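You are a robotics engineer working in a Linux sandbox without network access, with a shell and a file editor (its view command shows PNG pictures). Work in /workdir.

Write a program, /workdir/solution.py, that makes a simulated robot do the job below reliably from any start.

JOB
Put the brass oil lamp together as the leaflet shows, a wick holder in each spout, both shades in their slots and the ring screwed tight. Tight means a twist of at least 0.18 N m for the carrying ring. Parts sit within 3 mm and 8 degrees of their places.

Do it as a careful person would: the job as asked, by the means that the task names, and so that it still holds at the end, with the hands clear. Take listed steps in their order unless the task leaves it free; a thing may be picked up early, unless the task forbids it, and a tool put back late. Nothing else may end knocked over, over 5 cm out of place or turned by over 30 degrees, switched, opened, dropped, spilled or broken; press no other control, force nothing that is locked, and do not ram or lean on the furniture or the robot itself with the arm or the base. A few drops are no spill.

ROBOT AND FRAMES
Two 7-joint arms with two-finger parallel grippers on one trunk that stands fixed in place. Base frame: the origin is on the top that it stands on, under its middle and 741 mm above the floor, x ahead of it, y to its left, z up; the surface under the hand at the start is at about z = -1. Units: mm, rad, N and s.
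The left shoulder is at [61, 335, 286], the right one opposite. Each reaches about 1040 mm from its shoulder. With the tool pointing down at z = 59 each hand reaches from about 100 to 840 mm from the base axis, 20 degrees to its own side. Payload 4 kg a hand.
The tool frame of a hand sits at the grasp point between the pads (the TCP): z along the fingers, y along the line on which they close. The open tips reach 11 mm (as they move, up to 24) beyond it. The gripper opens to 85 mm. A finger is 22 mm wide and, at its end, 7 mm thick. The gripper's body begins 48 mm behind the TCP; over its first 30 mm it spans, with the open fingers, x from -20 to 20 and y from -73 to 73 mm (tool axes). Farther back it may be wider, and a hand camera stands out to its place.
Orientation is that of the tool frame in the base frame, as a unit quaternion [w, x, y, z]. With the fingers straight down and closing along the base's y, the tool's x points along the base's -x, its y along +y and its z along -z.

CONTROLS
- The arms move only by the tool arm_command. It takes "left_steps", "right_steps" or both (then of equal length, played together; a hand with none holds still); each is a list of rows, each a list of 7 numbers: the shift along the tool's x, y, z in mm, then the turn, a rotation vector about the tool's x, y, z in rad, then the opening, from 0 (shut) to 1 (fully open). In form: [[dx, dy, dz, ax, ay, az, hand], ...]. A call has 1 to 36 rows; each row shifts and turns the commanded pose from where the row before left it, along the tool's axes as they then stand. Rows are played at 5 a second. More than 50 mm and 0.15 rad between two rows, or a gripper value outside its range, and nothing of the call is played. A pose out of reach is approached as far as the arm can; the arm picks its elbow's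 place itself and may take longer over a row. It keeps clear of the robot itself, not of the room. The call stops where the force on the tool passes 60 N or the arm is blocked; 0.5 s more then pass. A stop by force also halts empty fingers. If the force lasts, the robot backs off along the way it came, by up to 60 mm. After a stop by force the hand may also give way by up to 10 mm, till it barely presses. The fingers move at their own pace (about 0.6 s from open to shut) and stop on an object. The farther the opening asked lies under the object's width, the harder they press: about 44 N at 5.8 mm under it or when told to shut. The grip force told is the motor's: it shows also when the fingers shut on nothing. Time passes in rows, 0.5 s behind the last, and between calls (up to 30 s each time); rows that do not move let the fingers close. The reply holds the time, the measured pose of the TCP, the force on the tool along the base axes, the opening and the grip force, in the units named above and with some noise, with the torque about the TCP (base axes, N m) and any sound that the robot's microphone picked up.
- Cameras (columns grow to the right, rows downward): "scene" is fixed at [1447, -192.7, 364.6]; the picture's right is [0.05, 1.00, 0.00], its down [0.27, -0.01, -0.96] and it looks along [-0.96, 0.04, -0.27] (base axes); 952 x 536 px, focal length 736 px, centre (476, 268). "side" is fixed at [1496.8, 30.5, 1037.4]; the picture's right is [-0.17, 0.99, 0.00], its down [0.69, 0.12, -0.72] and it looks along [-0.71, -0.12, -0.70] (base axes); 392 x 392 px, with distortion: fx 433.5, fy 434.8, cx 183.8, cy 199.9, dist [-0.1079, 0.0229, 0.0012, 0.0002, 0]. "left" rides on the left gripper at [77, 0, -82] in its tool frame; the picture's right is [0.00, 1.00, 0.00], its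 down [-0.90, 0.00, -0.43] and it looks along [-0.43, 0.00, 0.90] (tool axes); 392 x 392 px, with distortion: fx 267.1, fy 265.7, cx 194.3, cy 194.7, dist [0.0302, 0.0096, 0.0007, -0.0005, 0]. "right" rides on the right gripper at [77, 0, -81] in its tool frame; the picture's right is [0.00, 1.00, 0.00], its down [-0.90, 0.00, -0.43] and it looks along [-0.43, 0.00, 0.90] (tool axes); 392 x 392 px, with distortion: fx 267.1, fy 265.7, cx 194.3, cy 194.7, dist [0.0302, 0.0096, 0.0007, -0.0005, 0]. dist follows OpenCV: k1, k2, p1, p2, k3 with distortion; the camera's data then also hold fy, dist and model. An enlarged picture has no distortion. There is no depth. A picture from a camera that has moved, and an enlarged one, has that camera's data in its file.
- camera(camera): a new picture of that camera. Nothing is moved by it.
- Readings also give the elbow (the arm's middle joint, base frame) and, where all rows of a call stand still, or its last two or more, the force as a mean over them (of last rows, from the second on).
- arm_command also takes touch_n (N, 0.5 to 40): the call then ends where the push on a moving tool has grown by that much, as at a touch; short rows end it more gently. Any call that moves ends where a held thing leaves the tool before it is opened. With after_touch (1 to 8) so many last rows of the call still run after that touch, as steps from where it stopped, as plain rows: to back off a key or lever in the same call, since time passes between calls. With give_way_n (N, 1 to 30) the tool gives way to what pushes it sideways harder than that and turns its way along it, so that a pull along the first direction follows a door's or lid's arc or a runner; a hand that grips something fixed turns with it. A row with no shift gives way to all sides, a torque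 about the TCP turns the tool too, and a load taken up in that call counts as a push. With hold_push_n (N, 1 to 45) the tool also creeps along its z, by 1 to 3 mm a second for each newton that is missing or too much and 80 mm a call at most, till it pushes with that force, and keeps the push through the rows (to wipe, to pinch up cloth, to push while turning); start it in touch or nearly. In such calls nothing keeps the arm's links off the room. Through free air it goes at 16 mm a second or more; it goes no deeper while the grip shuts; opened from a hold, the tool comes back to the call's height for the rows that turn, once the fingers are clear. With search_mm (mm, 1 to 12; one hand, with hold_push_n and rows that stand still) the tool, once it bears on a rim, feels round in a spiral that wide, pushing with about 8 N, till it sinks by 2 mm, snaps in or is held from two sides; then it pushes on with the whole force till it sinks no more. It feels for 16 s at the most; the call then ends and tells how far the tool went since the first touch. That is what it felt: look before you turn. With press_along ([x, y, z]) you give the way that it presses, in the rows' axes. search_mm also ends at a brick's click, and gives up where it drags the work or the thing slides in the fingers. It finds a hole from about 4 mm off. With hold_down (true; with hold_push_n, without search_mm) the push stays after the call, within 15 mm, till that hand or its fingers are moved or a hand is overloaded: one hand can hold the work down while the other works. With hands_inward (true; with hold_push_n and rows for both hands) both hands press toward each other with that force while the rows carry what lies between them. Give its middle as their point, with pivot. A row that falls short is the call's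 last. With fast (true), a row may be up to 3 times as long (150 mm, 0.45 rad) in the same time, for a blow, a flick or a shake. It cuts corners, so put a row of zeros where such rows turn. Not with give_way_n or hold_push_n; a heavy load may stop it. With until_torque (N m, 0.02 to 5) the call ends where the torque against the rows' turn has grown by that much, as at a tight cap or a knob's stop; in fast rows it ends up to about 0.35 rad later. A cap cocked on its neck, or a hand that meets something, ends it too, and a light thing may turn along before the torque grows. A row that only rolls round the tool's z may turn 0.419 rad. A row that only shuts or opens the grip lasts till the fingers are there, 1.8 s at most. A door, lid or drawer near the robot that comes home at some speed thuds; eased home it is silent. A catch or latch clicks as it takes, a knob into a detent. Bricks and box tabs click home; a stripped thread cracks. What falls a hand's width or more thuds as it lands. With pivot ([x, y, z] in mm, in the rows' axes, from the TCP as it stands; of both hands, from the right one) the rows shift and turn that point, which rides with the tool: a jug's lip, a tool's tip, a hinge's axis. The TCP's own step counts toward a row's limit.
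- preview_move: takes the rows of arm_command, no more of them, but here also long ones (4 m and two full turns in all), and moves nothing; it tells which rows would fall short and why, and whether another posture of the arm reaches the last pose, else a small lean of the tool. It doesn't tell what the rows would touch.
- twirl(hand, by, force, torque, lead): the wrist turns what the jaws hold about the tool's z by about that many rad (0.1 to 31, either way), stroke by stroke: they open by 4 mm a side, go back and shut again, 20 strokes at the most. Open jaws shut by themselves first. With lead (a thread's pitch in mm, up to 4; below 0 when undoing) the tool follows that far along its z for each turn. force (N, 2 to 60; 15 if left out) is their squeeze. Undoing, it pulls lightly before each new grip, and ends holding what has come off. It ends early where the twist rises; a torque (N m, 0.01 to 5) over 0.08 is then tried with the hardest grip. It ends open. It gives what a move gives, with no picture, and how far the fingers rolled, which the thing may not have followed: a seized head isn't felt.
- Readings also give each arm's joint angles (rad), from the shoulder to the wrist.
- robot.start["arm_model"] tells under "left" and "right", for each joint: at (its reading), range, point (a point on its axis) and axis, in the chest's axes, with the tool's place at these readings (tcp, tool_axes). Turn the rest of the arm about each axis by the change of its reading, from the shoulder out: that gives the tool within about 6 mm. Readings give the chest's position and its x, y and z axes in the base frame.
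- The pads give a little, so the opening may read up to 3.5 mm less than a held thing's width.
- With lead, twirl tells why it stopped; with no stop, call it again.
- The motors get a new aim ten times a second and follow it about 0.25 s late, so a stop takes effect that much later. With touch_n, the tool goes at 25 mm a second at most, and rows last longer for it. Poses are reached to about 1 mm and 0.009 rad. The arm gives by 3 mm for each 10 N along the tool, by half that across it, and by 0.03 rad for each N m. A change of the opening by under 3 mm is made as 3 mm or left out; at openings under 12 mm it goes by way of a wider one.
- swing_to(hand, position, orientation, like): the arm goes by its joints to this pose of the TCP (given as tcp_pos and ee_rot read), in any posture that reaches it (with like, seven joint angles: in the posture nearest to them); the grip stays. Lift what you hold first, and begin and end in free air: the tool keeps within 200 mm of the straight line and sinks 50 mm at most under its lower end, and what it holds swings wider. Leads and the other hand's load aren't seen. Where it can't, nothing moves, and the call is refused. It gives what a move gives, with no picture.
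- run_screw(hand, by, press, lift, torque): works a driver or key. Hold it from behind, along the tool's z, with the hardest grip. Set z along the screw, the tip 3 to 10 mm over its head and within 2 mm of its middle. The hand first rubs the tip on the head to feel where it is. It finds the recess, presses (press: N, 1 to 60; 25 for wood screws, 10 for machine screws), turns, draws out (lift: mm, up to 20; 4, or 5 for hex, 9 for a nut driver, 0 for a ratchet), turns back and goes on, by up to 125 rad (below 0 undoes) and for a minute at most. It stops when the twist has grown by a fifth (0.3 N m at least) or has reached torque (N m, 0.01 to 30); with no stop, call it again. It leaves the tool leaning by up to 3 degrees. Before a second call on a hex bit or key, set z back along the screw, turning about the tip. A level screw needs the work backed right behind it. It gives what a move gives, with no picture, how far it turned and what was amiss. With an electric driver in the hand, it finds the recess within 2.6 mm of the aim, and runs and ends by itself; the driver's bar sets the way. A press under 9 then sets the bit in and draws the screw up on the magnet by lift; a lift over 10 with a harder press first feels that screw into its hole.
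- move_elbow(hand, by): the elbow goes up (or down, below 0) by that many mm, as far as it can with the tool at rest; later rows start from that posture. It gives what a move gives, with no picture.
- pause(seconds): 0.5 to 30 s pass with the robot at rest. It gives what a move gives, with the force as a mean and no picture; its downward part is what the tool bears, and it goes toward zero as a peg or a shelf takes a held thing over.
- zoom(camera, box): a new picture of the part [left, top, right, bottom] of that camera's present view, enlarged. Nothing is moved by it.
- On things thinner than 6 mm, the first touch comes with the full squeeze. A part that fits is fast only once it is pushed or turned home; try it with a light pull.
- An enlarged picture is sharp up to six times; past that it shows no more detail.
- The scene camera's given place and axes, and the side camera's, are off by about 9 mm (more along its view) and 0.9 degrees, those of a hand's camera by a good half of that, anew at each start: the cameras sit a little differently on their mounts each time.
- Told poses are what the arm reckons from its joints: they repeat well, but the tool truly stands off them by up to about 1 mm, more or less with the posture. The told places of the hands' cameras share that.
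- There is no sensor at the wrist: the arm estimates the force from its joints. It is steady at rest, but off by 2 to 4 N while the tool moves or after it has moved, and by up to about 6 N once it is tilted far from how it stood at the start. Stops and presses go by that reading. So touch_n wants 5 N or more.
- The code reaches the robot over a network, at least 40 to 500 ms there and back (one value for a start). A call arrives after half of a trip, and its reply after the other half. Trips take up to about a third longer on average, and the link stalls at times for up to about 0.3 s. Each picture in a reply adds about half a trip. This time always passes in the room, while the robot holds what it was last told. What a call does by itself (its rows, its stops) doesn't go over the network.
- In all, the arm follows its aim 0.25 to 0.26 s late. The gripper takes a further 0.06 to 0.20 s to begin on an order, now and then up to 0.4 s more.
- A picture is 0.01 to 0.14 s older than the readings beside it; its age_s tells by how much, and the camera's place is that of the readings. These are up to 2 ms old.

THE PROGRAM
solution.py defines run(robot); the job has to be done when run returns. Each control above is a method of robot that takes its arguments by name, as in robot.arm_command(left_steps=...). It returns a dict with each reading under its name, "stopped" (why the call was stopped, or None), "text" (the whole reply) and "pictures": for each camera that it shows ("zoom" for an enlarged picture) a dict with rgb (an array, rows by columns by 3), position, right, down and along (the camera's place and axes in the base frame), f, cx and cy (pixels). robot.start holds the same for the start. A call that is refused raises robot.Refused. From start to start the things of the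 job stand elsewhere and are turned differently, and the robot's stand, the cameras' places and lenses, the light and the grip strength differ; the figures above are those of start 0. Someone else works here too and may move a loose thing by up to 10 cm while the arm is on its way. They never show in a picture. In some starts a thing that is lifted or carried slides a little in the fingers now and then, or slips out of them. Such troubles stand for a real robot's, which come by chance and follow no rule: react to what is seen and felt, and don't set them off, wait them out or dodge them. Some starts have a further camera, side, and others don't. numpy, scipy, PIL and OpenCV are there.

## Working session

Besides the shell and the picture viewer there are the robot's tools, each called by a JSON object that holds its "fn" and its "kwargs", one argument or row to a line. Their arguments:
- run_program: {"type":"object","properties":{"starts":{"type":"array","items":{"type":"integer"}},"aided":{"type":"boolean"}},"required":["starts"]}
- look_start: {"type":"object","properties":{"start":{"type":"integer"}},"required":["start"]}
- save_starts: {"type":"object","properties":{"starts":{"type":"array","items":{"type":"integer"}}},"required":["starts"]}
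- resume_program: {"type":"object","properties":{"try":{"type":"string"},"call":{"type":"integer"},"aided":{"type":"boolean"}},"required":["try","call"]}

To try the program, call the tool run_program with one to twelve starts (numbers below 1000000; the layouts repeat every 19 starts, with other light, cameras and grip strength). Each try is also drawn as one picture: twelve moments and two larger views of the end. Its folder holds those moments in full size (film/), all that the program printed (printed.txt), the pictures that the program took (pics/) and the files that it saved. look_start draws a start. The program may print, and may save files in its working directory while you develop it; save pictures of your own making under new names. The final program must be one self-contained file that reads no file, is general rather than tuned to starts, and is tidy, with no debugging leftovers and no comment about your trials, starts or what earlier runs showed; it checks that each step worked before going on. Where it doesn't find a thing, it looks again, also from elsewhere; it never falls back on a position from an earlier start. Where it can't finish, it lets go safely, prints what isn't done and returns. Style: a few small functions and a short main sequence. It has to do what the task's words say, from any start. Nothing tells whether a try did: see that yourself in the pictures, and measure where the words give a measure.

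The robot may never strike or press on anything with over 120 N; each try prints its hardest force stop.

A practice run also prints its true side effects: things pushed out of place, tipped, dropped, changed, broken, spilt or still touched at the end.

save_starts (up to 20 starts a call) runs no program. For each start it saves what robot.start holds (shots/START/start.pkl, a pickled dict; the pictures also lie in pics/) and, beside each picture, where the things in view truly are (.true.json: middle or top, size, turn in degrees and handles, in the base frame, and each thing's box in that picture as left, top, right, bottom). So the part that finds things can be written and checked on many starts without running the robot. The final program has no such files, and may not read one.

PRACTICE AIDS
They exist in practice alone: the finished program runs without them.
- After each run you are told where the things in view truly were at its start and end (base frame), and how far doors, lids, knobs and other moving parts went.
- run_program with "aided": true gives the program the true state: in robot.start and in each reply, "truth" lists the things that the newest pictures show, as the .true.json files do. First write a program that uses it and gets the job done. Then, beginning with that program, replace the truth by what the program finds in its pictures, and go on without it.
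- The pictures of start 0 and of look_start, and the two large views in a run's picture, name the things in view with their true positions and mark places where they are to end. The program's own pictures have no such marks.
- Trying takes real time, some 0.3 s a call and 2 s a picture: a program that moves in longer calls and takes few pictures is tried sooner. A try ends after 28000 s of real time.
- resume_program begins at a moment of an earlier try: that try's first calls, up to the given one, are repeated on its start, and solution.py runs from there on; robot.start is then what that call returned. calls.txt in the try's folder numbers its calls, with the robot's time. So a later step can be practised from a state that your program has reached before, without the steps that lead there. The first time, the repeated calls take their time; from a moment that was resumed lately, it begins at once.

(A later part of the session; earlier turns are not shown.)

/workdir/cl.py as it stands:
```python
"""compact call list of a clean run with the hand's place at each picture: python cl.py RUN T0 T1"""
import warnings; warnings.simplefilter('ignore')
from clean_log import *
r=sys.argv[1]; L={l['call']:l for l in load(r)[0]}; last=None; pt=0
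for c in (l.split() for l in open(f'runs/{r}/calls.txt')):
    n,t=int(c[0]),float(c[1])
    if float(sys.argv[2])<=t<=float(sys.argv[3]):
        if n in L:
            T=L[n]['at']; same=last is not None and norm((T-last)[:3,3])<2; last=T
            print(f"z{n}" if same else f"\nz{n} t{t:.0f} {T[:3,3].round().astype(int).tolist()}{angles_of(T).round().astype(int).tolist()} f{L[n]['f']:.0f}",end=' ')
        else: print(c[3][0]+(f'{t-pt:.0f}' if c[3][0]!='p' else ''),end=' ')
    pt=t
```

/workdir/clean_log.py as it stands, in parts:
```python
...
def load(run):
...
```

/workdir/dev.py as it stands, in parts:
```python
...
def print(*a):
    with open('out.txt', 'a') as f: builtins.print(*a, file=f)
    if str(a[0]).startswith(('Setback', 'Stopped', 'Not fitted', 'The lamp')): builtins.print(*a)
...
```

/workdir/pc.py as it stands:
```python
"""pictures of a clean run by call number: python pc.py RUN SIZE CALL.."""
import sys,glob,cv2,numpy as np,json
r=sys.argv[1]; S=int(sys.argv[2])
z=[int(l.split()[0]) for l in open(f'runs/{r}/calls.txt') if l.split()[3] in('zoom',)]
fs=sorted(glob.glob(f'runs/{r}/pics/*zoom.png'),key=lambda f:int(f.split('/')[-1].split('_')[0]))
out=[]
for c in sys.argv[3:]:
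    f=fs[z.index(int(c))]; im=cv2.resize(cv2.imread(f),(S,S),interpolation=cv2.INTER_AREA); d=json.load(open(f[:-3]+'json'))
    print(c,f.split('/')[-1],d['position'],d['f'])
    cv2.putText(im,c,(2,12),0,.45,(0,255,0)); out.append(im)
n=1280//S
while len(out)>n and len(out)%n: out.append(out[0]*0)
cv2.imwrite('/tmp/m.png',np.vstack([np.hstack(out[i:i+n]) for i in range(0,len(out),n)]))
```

{"fn": "run_program", "kwargs": {
  "starts": [81,83,84,85,86,87,88,90,91,96,97,99]
}}

```text
start 81: the program ran to its end; ended at 1202 s after 965 calls; force stops 0; side effects: none; picture: runs/036_start81/film.png
truly, at the start (base frame, mm): lamp foot middle [352.0, -408.0, 95.0], turned 26.0 degrees; vase turning middle [586.0, -523.0, 11.0], turned -96.0 degrees; ball turning middle [102.0, -152.0, 0.0], turned 19.0 degrees; oil font middle [486.0, -599.0, 8.0], turned 46.0 degrees; wick holder middle [322.0, 24.0, 9.0], turned 111.0 degrees; wick holder middle [348.0, 77.0, 9.0], turned -30.0 degrees; wick holder middle [481.0, -149.0, 9.0], turned 84.0 degrees; wick holder middle [395.0, 83.0, 9.0], turned -155.0 degrees; font cover middle [357.0, -95.0, -3.0], turned -9.0 degrees; shade arm middle [478.0, -249.0, -4.0], turned 114.0 degrees; lamp shade middle [223.0, 22.0, 30.0], turned 129.0 degrees; lamp shade middle [177.0, 77.0, 30.0], turned 129.0 degrees; spool turning middle [384.0, -199.0, 10.0], turned -28.0 degrees; wooden collar middle [109.0, -210.0, -4.0], turned -134.0 degrees; carrying ring middle [290.0, 151.0, -2.0], turned -10.0 degrees; oil lamp leaflet middle [203.0, -593.0, 123.0], turned 125.0 degrees
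truly, at the end (base frame, mm): lamp foot middle [353.0, -409.0, 95.0], turned 26.0 degrees; vase turning middle [353.0, -409.0, 33.0], turned 26.0 degrees; ball turning middle [353.0, -410.0, 64.0], turned 60.0 degrees; oil font middle [352.0, -408.0, 92.0], turned 26.0 degrees; wick holder middle [332.0, -467.0, 111.0], turned 122.0 degrees; wick holder middle [293.0, -389.0, 110.0], turned -37.0 degrees; wick holder middle [372.0, -349.0, 111.0], turned 66.0 degrees; wick holder middle [410.0, -429.0, 111.0], turned -158.0 degrees; font cover middle [353.0, -409.0, 117.0], turned 1.0 degrees; shade arm middle [352.0, -409.0, 130.0], turned 26.0 degrees; lamp shade middle [416.0, -378.0, 159.0], turned 26.0 degrees; lamp shade middle [287.0, -441.0, 159.0], turned -154.0 degrees; spool turning middle [353.0, -408.0, 156.0], turned -33.0 degrees; wooden collar middle [352.0, -409.0, 182.0], turned -138.0 degrees; carrying ring middle [352.0, -409.0, 215.0], turned -18.0 degrees; oil lamp leaflet middle [203.0, -593.0, 123.0], turned 125.0 degrees
Setback: the vase is not in the hand.
Setback: the spool is not in the hand.
Setback: the carrying ring is not in the hand.
The lamp is put together.

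start 83: the program ran to its end; ended at 1022 s after 822 calls; force stops 0; side effects: none; picture: runs/036_start83/film.png
truly, at the start (base frame, mm): lamp foot middle [535.0, -120.0, 97.0], turned -65.0 degrees; vase turning middle [361.0, -16.0, 13.0], turned -75.0 degrees; ball turning middle [394.0, 64.0, 2.0], turned 101.0 degrees; oil font middle [666.0, -237.0, 10.0], turned -150.0 degrees; wick holder middle [66.0, 40.0, 11.0], turned 30.0 degrees; wick holder middle [222.0, 67.0, 11.0], turned 63.0 degrees; wick holder middle [319.0, 74.0, 11.0], turned 77.0 degrees; wick holder middle [213.0, -52.0, 11.0], turned -129.0 degrees; font cover middle [467.0, 149.0, -1.0], turned 89.0 degrees; shade arm middle [578.0, -363.0, -2.0], turned -62.0 degrees; lamp shade middle [253.0, 142.0, 32.0], turned 138.0 degrees; lamp shade middle [199.0, 190.0, 32.0], turned 138.0 degrees; spool turning middle [405.0, -71.0, 12.0], turned 25.0 degrees; wooden collar middle [88.0, 242.0, -2.0], turned -8.0 degrees; carrying ring middle [364.0, 166.0, 0.0], turned -29.0 degrees; oil lamp leaflet middle [415.0, -500.0, 125.0], turned 141.0 degrees
truly, at the end (base frame, mm): lamp foot middle [535.0, -120.0, 97.0], turned -65.0 degrees; vase turning middle [534.0, -119.0, 35.0], turned -103.0 degrees; ball turning middle [534.0, -120.0, 66.0], turned 125.0 degrees; oil font middle [535.0, -119.0, 94.0], turned -65.0 degrees; wick holder middle [477.0, -98.0, 113.0], turned 120.0 degrees; wick holder middle [555.0, -61.0, 112.0], turned 52.0 degrees; wick holder middle [593.0, -140.0, 113.0], turned 89.0 degrees; wick holder middle [514.0, -178.0, 113.0], turned -151.0 degrees; font cover middle [534.0, -120.0, 119.0], turned 79.0 degrees; shade arm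 middle [535.0, -119.0, 132.0], turned -66.0 degrees; lamp shade middle [506.0, -54.0, 161.0], turned 114.0 degrees; lamp shade middle [564.0, -184.0, 161.0], turned 114.0 degrees; spool turning middle [534.0, -120.0, 158.0], turned -68.0 degrees; wooden collar middle [535.0, -120.0, 184.0], turned -32.0 degrees; carrying ring middle [535.0, -120.0, 217.0], turned -116.0 degrees; oil lamp leaflet middle [415.0, -500.0, 125.0], turned 141.0 degrees
Setback: the vase is not in the hand.
Setback: the spool is not in the hand.
The lamp is put together.

start 84: the program ran to its end; ended at 1379 s after 820 calls; force stops 0; side effects: none; picture: runs/036_start84/film.png
truly, at the start (base frame, mm): lamp foot middle [402.0, -162.0, 96.0], turned 32.0 degrees; vase turning middle [278.0, -62.0, 12.0], turned -128.0 degrees; ball turning middle [236.0, 174.0, 1.0], turned 150.0 degrees; oil font middle [548.0, -296.0, 9.0], turned 167.0 degrees; wick holder middle [448.0, 46.0, 10.0], turned -101.0 degrees; wick holder middle [73.0, -4.0, 10.0], turned -162.0 degrees; wick holder middle [415.0, 104.0, 10.0], turned -1.0 degrees; wick holder middle [293.0, -251.0, 10.0], turned 12.0 degrees; font cover middle [533.0, -58.0, -2.0], turned -14.0 degrees; shade arm middle [682.0, -465.0, -3.0], turned -29.0 degrees; lamp shade middle [230.0, 23.0, 31.0], turned 116.0 degrees; lamp shade middle [198.0, 88.0, 31.0], turned 116.0 degrees; spool turning middle [420.0, -3.0, 11.0], turned -171.0 degrees; wooden collar middle [371.0, 79.0, -3.0], turned -60.0 degrees; carrying ring middle [295.0, 123.0, -1.0], turned -29.0 degrees; oil lamp leaflet middle [349.0, -548.0, 124.0], turned 142.0 degrees
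truly, at the end (base frame, mm): lamp foot middle [401.0, -163.0, 96.0], turned 32.0 degrees; vase turning middle [402.0, -164.0, 34.0], turned -100.0 degrees; ball turning middle [401.0, -163.0, 65.0], turned -178.0 degrees; oil font middle [402.0, -163.0, 93.0], turned -148.0 degrees; wick holder middle [417.0, -102.0, 111.0], turned -97.0 degrees; wick holder middle [387.0, -223.0, 111.0], turned 106.0 degrees; wick holder middle [462.0, -178.0, 111.0], turned -16.0 degrees; font cover middle [402.0, -163.0, 118.0], turned -13.0 degrees; shade arm middle [401.0, -163.0, 131.0], turned 31.0 degrees; lamp shade middle [339.0, -200.0, 160.0], turned 32.0 degrees; lamp shade middle [462.0, -125.0, 160.0], turned 31.0 degrees; spool turning middle [401.0, -163.0, 157.0], turned 176.0 degrees; wooden collar middle [401.0, -163.0, 183.0], turned -74.0 degrees; carrying ring middle [401.0, -163.0, 216.0], turned -30.0 degrees; oil lamp leaflet middle [349.0, -548.0, 124.0], turned 142.0 degrees
Setback: the wick holder is not as it was.
The lamp is put together.

start 85: the program ran to its end; ended at 1061 s after 776 calls; force stops 0; side effects: none; picture: runs/036_start85/film.png
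truly, at the start (base frame, mm): lamp foot middle [243.0, -117.0, 97.0], turned 139.0 degrees; vase turning middle [450.0, -96.0, 13.0], turned -39.0 degrees; ball turning middle [520.0, -168.0, 2.0], turned 24.0 degrees; oil font middle [582.0, -323.0, 10.0], turned 73.0 degrees; wick holder middle [360.0, 154.0, 11.0], turned 107.0 degrees; wick holder middle [277.0, 39.0, 11.0], turned -74.0 degrees; wick holder middle [261.0, 199.0, 11.0], turned 9.0 degrees; wick holder middle [323.0, 128.0, 11.0], turned -72.0 degrees; font cover middle [597.0, -149.0, -1.0], turned 82.0 degrees; shade arm middle [710.0, -245.0, -2.0], turned 155.0 degrees; lamp shade middle [242.0, 109.0, 32.0], turned 132.0 degrees; lamp shade middle [194.0, 163.0, 32.0], turned 132.0 degrees; spool turning middle [383.0, 116.0, 12.0], turned -148.0 degrees; wooden collar middle [475.0, -1.0, -2.0], turned -27.0 degrees; carrying ring middle [185.0, 284.0, 0.0], turned -146.0 degrees; shade block middle [218.0, 136.0, 0.0], turned 132.0 degrees
truly, at the end (base frame, mm): lamp foot middle [244.0, -116.0, 97.0], turned 137.0 degrees; vase turning middle [244.0, -117.0, 35.0], turned -68.0 degrees; ball turning middle [243.0, -116.0, 66.0], turned -9.0 degrees; oil font middle [244.0, -116.0, 94.0], turned 137.0 degrees; wick holder middle [241.0, -54.0, 112.0], turned 106.0 degrees; wick holder middle [182.0, -119.0, 112.0], turned -55.0 degrees; wick holder middle [306.0, -114.0, 112.0], turned 13.0 degrees; wick holder middle [247.0, -178.0, 112.0], turned -86.0 degrees; font cover middle [244.0, -117.0, 119.0], turned 84.0 degrees; shade arm middle [244.0, -116.0, 132.0], turned 137.0 degrees; lamp shade middle [191.0, -66.0, 161.0], turned 137.0 degrees; lamp shade middle [297.0,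 -166.0, 161.0], turned 137.0 degrees; spool turning middle [244.0, -116.0, 158.0], turned -176.0 degrees; wooden collar middle [244.0, -116.0, 184.0], turned -26.0 degrees; carrying ring middle [244.0, -116.0, 217.0], turned 66.0 degrees; oil lamp leaflet middle [422.0, -533.0, 125.0], turned 131.0 degrees
The lamp is put together.

start 86: the program ran to its end; ended at 1207 s after 904 calls; force stops 0; side effects: none; picture: runs/036_start86/film.png
truly, at the start (base frame, mm): lamp foot middle [405.0, -79.0, 97.0], turned 84.0 degrees; vase turning middle [543.0, -289.0, 13.0], turned 145.0 degrees; ball turning middle [295.0, 26.0, 2.0], turned 114.0 degrees; oil font middle [671.0, -150.0, 10.0], turned 18.0 degrees; wick holder middle [508.0, -219.0, 10.0], turned -2.0 degrees; wick holder middle [352.0, 55.0, 10.0], turned 177.0 degrees; wick holder middle [286.0, -149.0, 10.0], turned -12.0 degrees; wick holder middle [235.0, 200.0, 10.0], turned 43.0 degrees; font cover middle [580.0, -11.0, -1.0], turned 60.0 degrees; shade arm middle [797.0, -222.0, -2.0], turned -103.0 degrees; lamp shade middle [202.0, 67.0, 31.0], turned 125.0 degrees; lamp shade middle [161.0, 126.0, 31.0], turned 125.0 degrees; spool turning middle [394.0, 128.0, 12.0], turned -91.0 degrees; wooden collar middle [250.0, -20.0, -2.0], turned 104.0 degrees; carrying ring middle [64.0, 215.0, 0.0], turned -57.0 degrees; oil lamp leaflet middle [398.0, -426.0, 124.0], turned 155.0 degrees
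truly, at the end (base frame, mm): lamp foot middle [405.0, -79.0, 97.0], turned 84.0 degrees; vase turning middle [405.0, -80.0, 35.0], turned 117.0 degrees; ball turning middle [405.0, -80.0, 66.0], turned 136.0 degrees; oil font middle [406.0, -79.0, 94.0], turned 83.0 degrees; wick holder middle [367.0, -30.0, 112.0], turned 6.0 degrees; wick holder middle [357.0, -118.0, 112.0], turned -175.0 degrees; wick holder middle [454.0, -41.0, 112.0], turned -51.0 degrees; wick holder middle [444.0, -128.0, 112.0], turned 34.0 degrees; font cover middle [405.0, -79.0, 119.0], turned 52.0 degrees; shade arm middle [405.0, -79.0, 132.0], turned -97.0 degrees; lamp shade middle [396.0, -151.0, 161.0], turned 84.0 degrees; lamp shade middle [413.0, -8.0, 161.0], turned 83.0 degrees; spool turning middle [406.0, -79.0, 158.0], turned -83.0 degrees; wooden collar middle [405.0, -79.0, 183.0], turned 113.0 degrees; carrying ring middle [405.0, -79.0, 217.0], turned -156.0 degrees; oil lamp leaflet middle [398.0, -426.0, 124.0], turned 155.0 degrees
Setback: the left hand did not get through.
Setback: the right hand did not get through.
The lamp is put together.

start 87: the program ran to its end; ended at 1006 s after 779 calls; force stops 0; side effects: none; picture: runs/036_start87/film.png
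truly, at the start (base frame, mm): lamp foot middle [360.0, -185.0, 95.0], turned -44.0 degrees; vase turning middle [521.0, -54.0, 11.0], turned -6.0 degrees; ball turning middle [307.0, 127.0, 0.0], turned -48.0 degrees; oil font middle [568.0, -262.0, 8.0], turned 118.0 degrees; wick holder middle [152.0, 226.0, 9.0], turned 129.0 degrees; wick holder middle [409.0, -41.0, 9.0], turned 172.0 degrees; wick holder middle [232.0, 194.0, 9.0], turned 138.0 degrees; wick holder middle [365.0, 164.0, 9.0], turned 34.0 degrees; font cover middle [622.0, -156.0, -3.0], turned -131.0 degrees; shade arm middle [745.0, -184.0, -4.0], turned 139.0 degrees; lamp shade middle [229.0, 90.0, 30.0], turned 151.0 degrees; lamp shade middle [166.0, 125.0, 30.0], turned 151.0 degrees; spool turning middle [301.0, -39.0, 10.0], turned -33.0 degrees; wooden collar middle [172.0, -174.0, -4.0], turned 138.0 degrees; carrying ring middle [388.0, 97.0, -2.0], turned 2.0 degrees; oil lamp leaflet middle [523.0, -511.0, 123.0], turned 140.0 degrees
truly, at the end (base frame, mm): lamp foot middle [360.0, -185.0, 95.0], turned -44.0 degrees; vase turning middle [359.0, -185.0, 33.0], turned -25.0 degrees; ball turning middle [359.0, -185.0, 64.0], turned -17.0 degrees; oil font middle [360.0, -185.0, 92.0], turned 136.0 degrees; wick holder middle [422.0, -184.0, 110.0], turned 157.0 degrees; wick holder middle [298.0, -185.0, 110.0], turned 170.0 degrees; wick holder middle [361.0, -247.0, 110.0], turned 141.0 degrees; wick holder middle [359.0, -122.0, 110.0], turned 35.0 degrees; font cover middle [360.0, -184.0, 117.0], turned -130.0 degrees; shade arm middle [359.0, -185.0, 130.0], turned 136.0 degrees; lamp shade middle [308.0, -135.0, 159.0], turned 136.0 degrees; lamp shade middle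 [411.0, -234.0, 159.0], turned 136.0 degrees; spool turning middle [360.0, -184.0, 156.0], turned -47.0 degrees; wooden collar middle [360.0, -184.0, 182.0], turned 139.0 degrees; carrying ring middle [360.0, -185.0, 215.0], turned -98.0 degrees; oil lamp leaflet middle [523.0, -511.0, 123.0], turned 140.0 degrees
The lamp is put together.

start 88: the program ran to its end; ended at 1081 s after 846 calls; force stops 0; side effects: none; picture: runs/036_start88/film.png
truly, at the start (base frame, mm): lamp foot middle [429.0, -133.0, 100.0], turned 129.0 degrees; vase turning middle [593.0, -163.0, 16.0], turned -92.0 degrees; ball turning middle [341.0, -39.0, 5.0], turned -130.0 degrees; oil font middle [514.0, -301.0, 13.0], turned 73.0 degrees; wick holder middle [247.0, 158.0, 13.0], turned 153.0 degrees; wick holder middle [262.0, 235.0, 13.0], turned 163.0 degrees; wick holder middle [245.0, -45.0, 13.0], turned -132.0 degrees; wick holder middle [322.0, -101.0, 13.0], turned -42.0 degrees; font cover middle [706.0, -280.0, 2.0], turned 47.0 degrees; shade arm middle [565.0, -411.0, 1.0], turned 43.0 degrees; lamp shade middle [389.0, 80.0, 34.0], turned 131.0 degrees; lamp shade middle [342.0, 134.0, 34.0], turned 131.0 degrees; spool turning middle [345.0, -288.0, 15.0], turned -173.0 degrees; wooden collar middle [124.0, 255.0, 1.0], turned 79.0 degrees; carrying ring middle [177.0, 126.0, 3.0], turned 62.0 degrees; oil lamp leaflet middle [299.0, -520.0, 127.0], turned 133.0 degrees
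truly, at the end (base frame, mm): lamp foot middle [429.0, -133.0, 100.0], turned 123.0 degrees; vase turning middle [429.0, -134.0, 38.0], turned -138.0 degrees; ball turning middle [429.0, -133.0, 69.0], turned -143.0 degrees; oil font middle [429.0, -133.0, 97.0], turned 124.0 degrees; wick holder middle [367.0, -122.0, 115.0], turned 145.0 degrees; wick holder middle [440.0, -72.0, 115.0], turned 171.0 degrees; wick holder middle [417.0, -195.0, 115.0], turned -142.0 degrees; wick holder middle [490.0, -145.0, 115.0], turned -8.0 degrees; font cover middle [428.0, -132.0, 122.0], turned 52.0 degrees; shade arm middle [429.0, -132.0, 135.0], turned -56.0 degrees; lamp shade middle [469.0, -191.0, 164.0], turned 124.0 degrees; lamp shade middle [389.0, -73.0, 164.0], turned 125.0 degrees; spool turning middle [429.0, -133.0, 161.0], turned -167.0 degrees; wooden collar middle [428.0, -133.0, 187.0], turned 67.0 degrees; carrying ring middle [429.0, -133.0, 220.0], turned 52.0 degrees; oil lamp leaflet middle [299.0, -520.0, 127.0], turned 133.0 degrees
Setback: the spool is not in the hand.
The lamp is put together.

start 90: the program ran to its end; ended at 1026 s after 798 calls; force stops 0; side effects: none; picture: runs/036_start90/film.png
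truly, at the start (base frame, mm): lamp foot middle [326.0, -198.0, 100.0], turned 120.0 degrees; vase turning middle [366.0, -368.0, 16.0], turned 66.0 degrees; ball turning middle [344.0, -58.0, 5.0], turned -69.0 degrees; oil font middle [460.0, -525.0, 13.0], turned 62.0 degrees; wick holder middle [253.0, -6.0, 13.0], turned -124.0 degrees; wick holder middle [115.0, 227.0, 13.0], turned 77.0 degrees; wick holder middle [272.0, -91.0, 13.0], turned 5.0 degrees; wick holder middle [189.0, -179.0, 13.0], turned -88.0 degrees; font cover middle [445.0, -345.0, 2.0], turned -176.0 degrees; shade arm middle [562.0, -266.0, 1.0], turned 121.0 degrees; lamp shade middle [223.0, 65.0, 34.0], turned 128.0 degrees; lamp shade middle [179.0, 122.0, 34.0], turned 128.0 degrees; spool turning middle [221.0, -246.0, 15.0], turned 24.0 degrees; wooden collar middle [268.0, 106.0, 1.0], turned 23.0 degrees; carrying ring middle [342.0, 27.0, 3.0], turned 9.0 degrees; oil lamp leaflet middle [229.0, -583.0, 127.0], turned 129.0 degrees
truly, at the end (base frame, mm): lamp foot middle [405.0, -237.0, 100.0], turned 119.0 degrees; vase turning middle [404.0, -237.0, 38.0], turned 17.0 degrees; ball turning middle [405.0, -237.0, 69.0], turned -40.0 degrees; oil font middle [405.0, -237.0, 97.0], turned 120.0 degrees; wick holder middle [345.0, -221.0, 115.0], turned -106.0 degrees; wick holder middle [465.0, -253.0, 115.0], turned 48.0 degrees; wick holder middle [388.0, -296.0, 115.0], turned 5.0 degrees; wick holder middle [421.0, -177.0, 115.0], turned -84.0 degrees; font cover middle [405.0, -236.0, 122.0], turned -177.0 degrees; shade arm middle [405.0, -236.0, 135.0], turned 119.0 degrees; lamp shade middle [440.0, -300.0, 164.0], turned 119.0 degrees; lamp shade middle [371.0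, -173.0, 164.0], turned 119.0 degrees; spool turning middle [405.0, -237.0, 161.0], turned 22.0 degrees; wooden collar middle [405.0, -237.0, 187.0], turned 21.0 degrees; carrying ring middle [405.0, -237.0, 220.0], turned -116.0 degrees; oil lamp leaflet middle [229.0, -583.0, 127.0], turned 129.0 degrees
Setback: the lamp is not where it was.
The lamp is put together.

start 91: the program ran to its end; ended at 894 s after 727 calls; force stops 0; side effects: none; picture: runs/036_start91/film.png
truly, at the start (base frame, mm): lamp foot middle [426.0, -154.0, 102.0], turned 142.0 degrees; vase turning middle [840.0, -209.0, 18.0], turned 154.0 degrees; ball turning middle [374.0, -27.0, 7.0], turned 29.0 degrees; oil font middle [601.0, -230.0, 15.0], turned 146.0 degrees; wick holder middle [277.0, -200.0, 15.0], turned 74.0 degrees; wick holder middle [49.0, 197.0, 15.0], turned 160.0 degrees; wick holder middle [161.0, -169.0, 15.0], turned 130.0 degrees; wick holder middle [125.0, -58.0, 15.0], turned -22.0 degrees; font cover middle [635.0, -68.0, 4.0], turned -37.0 degrees; shade arm middle [768.0, -319.0, 3.0], turned -42.0 degrees; lamp shade middle [289.0, 5.0, 36.0], turned 143.0 degrees; lamp shade middle [232.0, 48.0, 36.0], turned 143.0 degrees; spool turning middle [201.0, 166.0, 17.0], turned -18.0 degrees; wooden collar middle [511.0, 59.0, 3.0], turned 104.0 degrees; carrying ring middle [334.0, 114.0, 5.0], turned -133.0 degrees; oil lamp leaflet middle [405.0, -464.0, 129.0], turned 153.0 degrees
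truly, at the end (base frame, mm): lamp foot middle [427.0, -155.0, 102.0], turned 141.0 degrees; vase turning middle [427.0, -155.0, 39.0], turned 131.0 degrees; ball turning middle [427.0, -154.0, 70.0], turned 18.0 degrees; oil font middle [427.0, -155.0, 98.0], turned 140.0 degrees; wick holder middle [488.0, -149.0, 117.0], turned 99.0 degrees; wick holder middle [421.0, -93.0, 117.0], turned 122.0 degrees; wick holder middle [433.0, -216.0, 117.0], turned 115.0 degrees; wick holder middle [365.0, -161.0, 117.0], turned -14.0 degrees; font cover middle [427.0, -155.0, 123.0], turned -48.0 degrees; shade arm middle [426.0, -155.0, 136.0], turned -38.0 degrees; lamp shade middle [483.0, -198.0, 166.0], turned 143.0 degrees; lamp shade middle [370.0, -111.0, 166.0], turned 143.0 degrees; spool turning middle [427.0, -155.0, 162.0], turned -10.0 degrees; wooden collar middle [427.0, -154.0, 188.0], turned 112.0 degrees; carrying ring middle [427.0, -155.0, 222.0], turned 88.0 degrees; oil lamp leaflet middle [405.0, -464.0, 129.0], turned 153.0 degrees
Setback: the ball is no longer there.
The lamp is put together.

start 96: the program ran to its end; ended at 1373 s after 867 calls; force stops 0; side effects: none; picture: runs/036_start96/film.png
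truly, at the start (base frame, mm): lamp foot middle [171.0, -132.0, 103.0], turned 90.0 degrees; vase turning middle [-2.0, -217.0, 19.0], turned -51.0 degrees; ball turning middle [198.0, 316.0, 8.0], turned 62.0 degrees; oil font middle [177.0, -419.0, 16.0], turned -84.0 degrees; wick holder middle [78.0, -53.0, 17.0], turned -162.0 degrees; wick holder middle [191.0, 261.0, 17.0], turned -110.0 degrees; wick holder middle [165.0, -2.0, 17.0], turned -158.0 degrees; wick holder middle [7.0, -88.0, 17.0], turned -37.0 degrees; font cover middle [286.0, -476.0, 5.0], turned 133.0 degrees; shade arm middle [315.0, -223.0, 4.0], turned -93.0 degrees; lamp shade middle [172.0, 85.0, 38.0], turned 107.0 degrees; lamp shade middle [152.0, 154.0, 38.0], turned 107.0 degrees; spool turning middle [244.0, 238.0, 18.0], turned 154.0 degrees; wooden collar middle [279.0, -53.0, 4.0], turned 21.0 degrees; carrying ring middle [305.0, 317.0, 6.0], turned -137.0 degrees; shade block middle [162.0, 119.0, 6.0], turned 107.0 degrees
truly, at the end (base frame, mm): lamp foot middle [171.0, -133.0, 103.0], turned 90.0 degrees; vase turning middle [170.0, -133.0, 41.0], turned -51.0 degrees; ball turning middle [170.0, -133.0, 72.0], turned 52.0 degrees; oil font middle [171.0, -133.0, 100.0], turned -90.0 degrees; wick holder middle [127.0, -90.0, 119.0], turned -147.0 degrees; wick holder middle [128.0, -178.0, 119.0], turned -38.0 degrees; wick holder middle [215.0, -89.0, 118.0], turned -145.0 degrees; wick holder middle [216.0, -177.0, 119.0], turned -49.0 degrees; font cover middle [171.0, -132.0, 125.0], turned 119.0 degrees; shade arm middle [170.0, -133.0, 138.0], turned -90.0 degrees; lamp shade middle [169.0, -62.0, 167.0], turned 91.0 degrees; lamp shade middle [171.0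, -206.0, 167.0], turned 89.0 degrees; spool turning middle [171.0, -133.0, 164.0], turned -176.0 degrees; wooden collar middle [171.0, -132.0, 190.0], turned 5.0 degrees; carrying ring middle [171.0, -133.0, 223.0], turned -138.0 degrees
Setback: the right hand did not get through.
The lamp is put together.

start 97: the program ran to its end; ended at 1012 s after 785 calls; force stops 0; side effects: none; picture: runs/036_start97/film.png
truly, at the start (base frame, mm): lamp foot middle [434.0, -124.0, 102.0], turned -150.0 degrees; vase turning middle [804.0, -241.0, 18.0], turned -95.0 degrees; ball turning middle [282.0, 196.0, 7.0], turned 18.0 degrees; oil font middle [637.0, -129.0, 15.0], turned -38.0 degrees; wick holder middle [557.0, 26.0, 16.0], turned 52.0 degrees; wick holder middle [271.0, 269.0, 16.0], turned 36.0 degrees; wick holder middle [352.0, 4.0, 16.0], turned -91.0 degrees; wick holder middle [259.0, -124.0, 16.0], turned -14.0 degrees; font cover middle [410.0, 120.0, 4.0], turned 151.0 degrees; shade arm middle [706.0, -35.0, 3.0], turned 158.0 degrees; lamp shade middle [301.0, 89.0, 37.0], turned 147.0 degrees; lamp shade middle [241.0, 129.0, 37.0], turned 147.0 degrees; spool turning middle [253.0, -186.0, 17.0], turned 145.0 degrees; wooden collar middle [184.0, 299.0, 3.0], turned 160.0 degrees; carrying ring middle [498.0, 82.0, 5.0], turned 176.0 degrees; oil lamp leaflet middle [644.0, -453.0, 130.0], turned 141.0 degrees
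truly, at the end (base frame, mm): lamp foot middle [434.0, -123.0, 102.0], turned -150.0 degrees; vase turning middle [435.0, -123.0, 40.0], turned -88.0 degrees; ball turning middle [434.0, -123.0, 71.0], turned 64.0 degrees; oil font middle [434.0, -123.0, 99.0], turned 30.0 degrees; wick holder middle [418.0, -184.0, 118.0], turned 49.0 degrees; wick holder middle [494.0, -140.0, 118.0], turned 25.0 degrees; wick holder middle [374.0, -107.0, 118.0], turned -93.0 degrees; wick holder middle [450.0, -63.0, 118.0], turned -14.0 degrees; font cover middle [435.0, -123.0, 124.0], turned 164.0 degrees; shade arm middle [434.0, -123.0, 137.0], turned -151.0 degrees; lamp shade middle [496.0, -88.0, 167.0], turned -150.0 degrees; lamp shade middle [370.0, -158.0, 167.0], turned -150.0 degrees; spool turning middle [434.0, -123.0, 163.0], turned 142.0 degrees; wooden collar middle [435.0, -123.0, 189.0], turned 145.0 degrees; carrying ring middle [434.0, -123.0, 222.0], turned -28.0 degrees; oil lamp leaflet middle [644.0, -453.0, 130.0], turned 141.0 degrees
Setback: the vase is not in the hand.
The lamp is put together.

start 99: the program ran to its end; ended at 1010 s after 787 calls; force stops 0; side effects: none; picture: runs/036_start99/film.png
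truly, at the start (base frame, mm): lamp foot middle [557.0, -281.0, 99.0], turned -157.0 degrees; vase turning middle [699.0, -213.0, 15.0], turned -97.0 degrees; ball turning middle [502.0, 5.0, 4.0], turned -21.0 degrees; oil font middle [716.0, -464.0, 12.0], turned -3.0 degrees; wick holder middle [301.0, 122.0, 12.0], turned -168.0 degrees; wick holder middle [364.0, 100.0, 12.0], turned 22.0 degrees; wick holder middle [290.0, -168.0, 12.0], turned -8.0 degrees; wick holder middle [378.0, 154.0, 12.0], turned -70.0 degrees; font cover middle [365.0, -244.0, 1.0], turned -177.0 degrees; shade arm middle [848.0, -279.0, 0.0], turned 154.0 degrees; lamp shade middle [258.0, 21.0, 33.0], turned 130.0 degrees; lamp shade middle [211.0, 76.0, 33.0], turned 130.0 degrees; spool turning middle [449.0, -69.0, 14.0], turned -60.0 degrees; wooden collar middle [257.0, 196.0, 0.0], turned -56.0 degrees; carrying ring middle [390.0, -135.0, 2.0], turned -76.0 degrees; oil lamp leaflet middle [358.0, -496.0, 127.0], turned 145.0 degrees
truly, at the end (base frame, mm): lamp foot middle [558.0, -281.0, 99.0], turned -157.0 degrees; vase turning middle [558.0, -281.0, 37.0], turned -94.0 degrees; ball turning middle [558.0, -281.0, 68.0], turned 2.0 degrees; oil font middle [558.0, -281.0, 96.0], turned 25.0 degrees; wick holder middle [579.0, -223.0, 114.0], turned -156.0 degrees; wick holder middle [616.0, -302.0, 114.0], turned 19.0 degrees; wick holder middle [536.0, -339.0, 114.0], turned -13.0 degrees; wick holder middle [499.0, -259.0, 114.0], turned -62.0 degrees; font cover middle [559.0, -281.0, 121.0], turned 178.0 degrees; shade arm middle [558.0, -281.0, 134.0], turned -157.0 degrees; lamp shade middle [491.0, -309.0, 163.0], turned 23.0 degrees; lamp shade middle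 [624.0, -254.0, 163.0], turned -157.0 degrees; spool turning middle [558.0, -281.0, 160.0], turned -53.0 degrees; wooden collar middle [557.0, -281.0, 186.0], turned -48.0 degrees; carrying ring middle [558.0, -281.0, 219.0], turned -26.0 degrees; oil lamp leaflet middle [358.0, -496.0, 127.0], turned 145.0 degrees
The lamp is put together.
```

```bash
cd /workdir; python pc.py 036_start84 160 $(grep zoom runs/036_start84/calls.txt | tail -8 | cut -d' ' -f1) >/dev/null; cp /tmp/m.png /tmp/a.png; python - <<'E'
import warnings; warnings.simplefilter('ignore')
from clean_log import *
for s in (81,83,84,86,88,91,96,97):
    r=f'036_start{s}'; L=load(r)[0]; C={int(l.split()[0]):l.split() for l in open(f'runs/{r}/calls.txt')}
    out=[]
    for a,b in zip(L,L[1:]):
        if b['f']<275 and b['call']>80 and a['at'][2,3]<340:
            out.append(f"{a['call']}{a['at'][:3,3].round().astype(int).tolist()} {''.join(C[i][3][0] for i in range(a['call']+1,b['call']))[:26]} {b['call']}")
    print(s,' | '.join(out))
E
```

```text
81 74[572, -470, 65] papaaaappapaa 88 | 513[386, -169, 108] papaaappapaa 526 | 644[418, -131, 120] papaaaappapaa 658 | 692[337, -192, 51] paaapappapaspa 707
83 87[308, -31, 67] papaaaappapaa 101 | 433[382, -66, 110] papaaaappapaa 447
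84 261[102, 4, 99] ppapaa 268
86 107[417, -27, 87] mpppapapapppaa 122 | 483[385, -78, 274] pppasppppppppppppppppppapa 519 | 618[296, 134, 51] paaapappapaspa 633
88 471[329, -270, 113] papaaappapaa 484
91 115[392, 32, 69] ppapaa 122
96 202[219, -413, 89] papaaappaappapaa 219
97 72[754, -214, 72] papaaaappapaa 86
```

View /tmp/a.png

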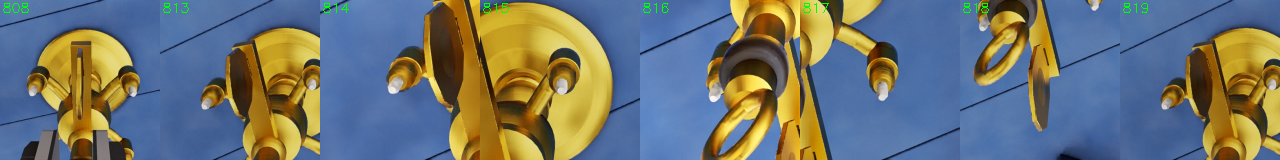

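```bash
cd /workdir && python cl.py 036_start86 100 200 | cut -c1-100; echo; t=$(awk '$1==470{print $2}' runs/036_start86/calls.txt); u=$(awk '$1==540{print $2}' runs/036_start86/calls.txt); python cl.py 036_start86 $t $u | sed 's/\(p \)\{4,\}/p.. /g' | cut -c1-100; echo; i=0; for a in "84 261 268" "88 471 484" "96 202 219" "86 107 122" "86 483 519"; do set -- $a; python pc.py 036_start$1 256 $2 $3 > /dev/null; i=$((i+1)); cp /tmp/m.png /tmp/p$i.png; done; python - <<'E'
import cv2,numpy as np
a=np.hstack([cv2.imread(f'/tmp/p{i}.png') for i in range(1,6)]); cv2.imwrite('/tmp/a.png',np.vstack([a[:,:1280],a[:,1280:]]))
E
```

```text
a1 s4 p p p a3 p a1 p a2 p a3 p a1 
z83 t115 [530, -234, 65][-75, 55] f483 p a1 p a2 a2 a3 p p a3 m3 p a2 m1 
z97 t134 [450, -20, 252][-103, 55] f591 z98 p a4 a4 a7 a2 a2 p a2 
z107 t157 [417, -27, 87][-103, 54] f734 m4 p p p a2 p a5 p a2 p p p a3 a1 
z122 t178 [322, -20, 360][-15, 55] f271 z123 z124 z125 p p p a4 p a2 p a1 p a1 p a1 m1 p a1 
z141 t194 [345, 54, 68][-150, 50] f588 p a1 p a3 

a1 
z471 t613 [378, -76, 252][-6, 16] f900 z472 p a2 a1 a1 a1 a3 a2 a1 p a2 
z483 t628 [385, -78, 274][-6, 15] f1006 p p p a3 s4 p.. a2 p a2 p a2 p a1 p p p a3 a1 
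z519 t688 [112, 45, 362][20, 13] f271 z520 s7 p.. a2 
```

View /tmp/a.png

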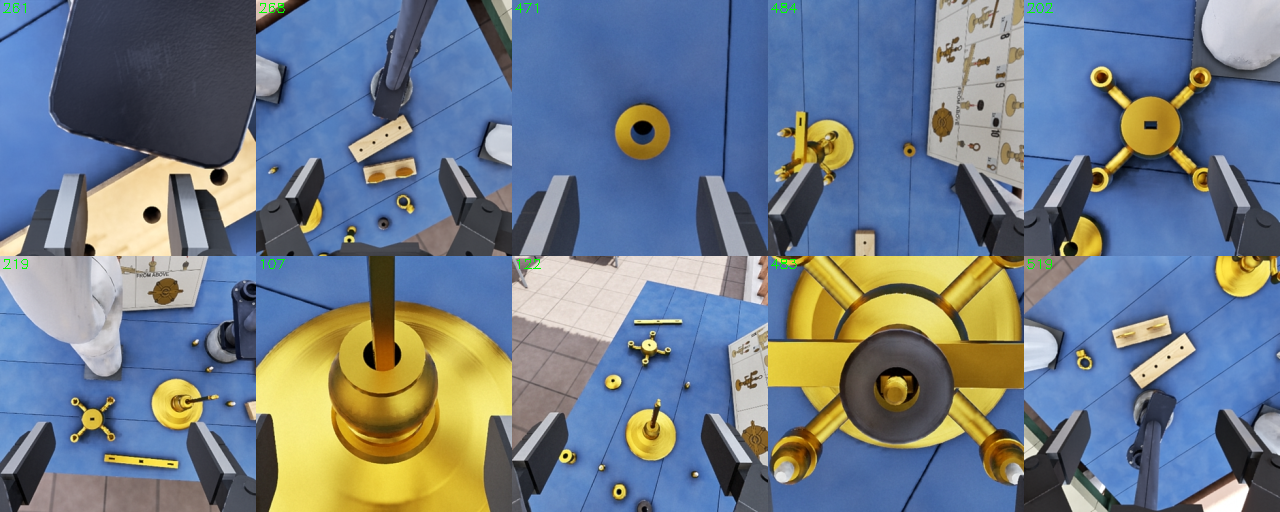

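```bash
cd /workdir && cmp solution.py versions/v25.py && grep -n "#" solution.py | grep -v "# ----" | sed 's/.*#/#/' | tr '\n' ' '; grep -n "open(\|pickle\|truth" solution.py
```

```text
# shadows on bright wood then have that colour too, but make up less of their patch # pixels to the mm at which outlines are searched for # pad # finger # inner knuckle # outer knuckle # palm # heel of the palm # link # plug # camera # body # camera mount # wrist # the bar is too small for one look to tell its turn well 
```

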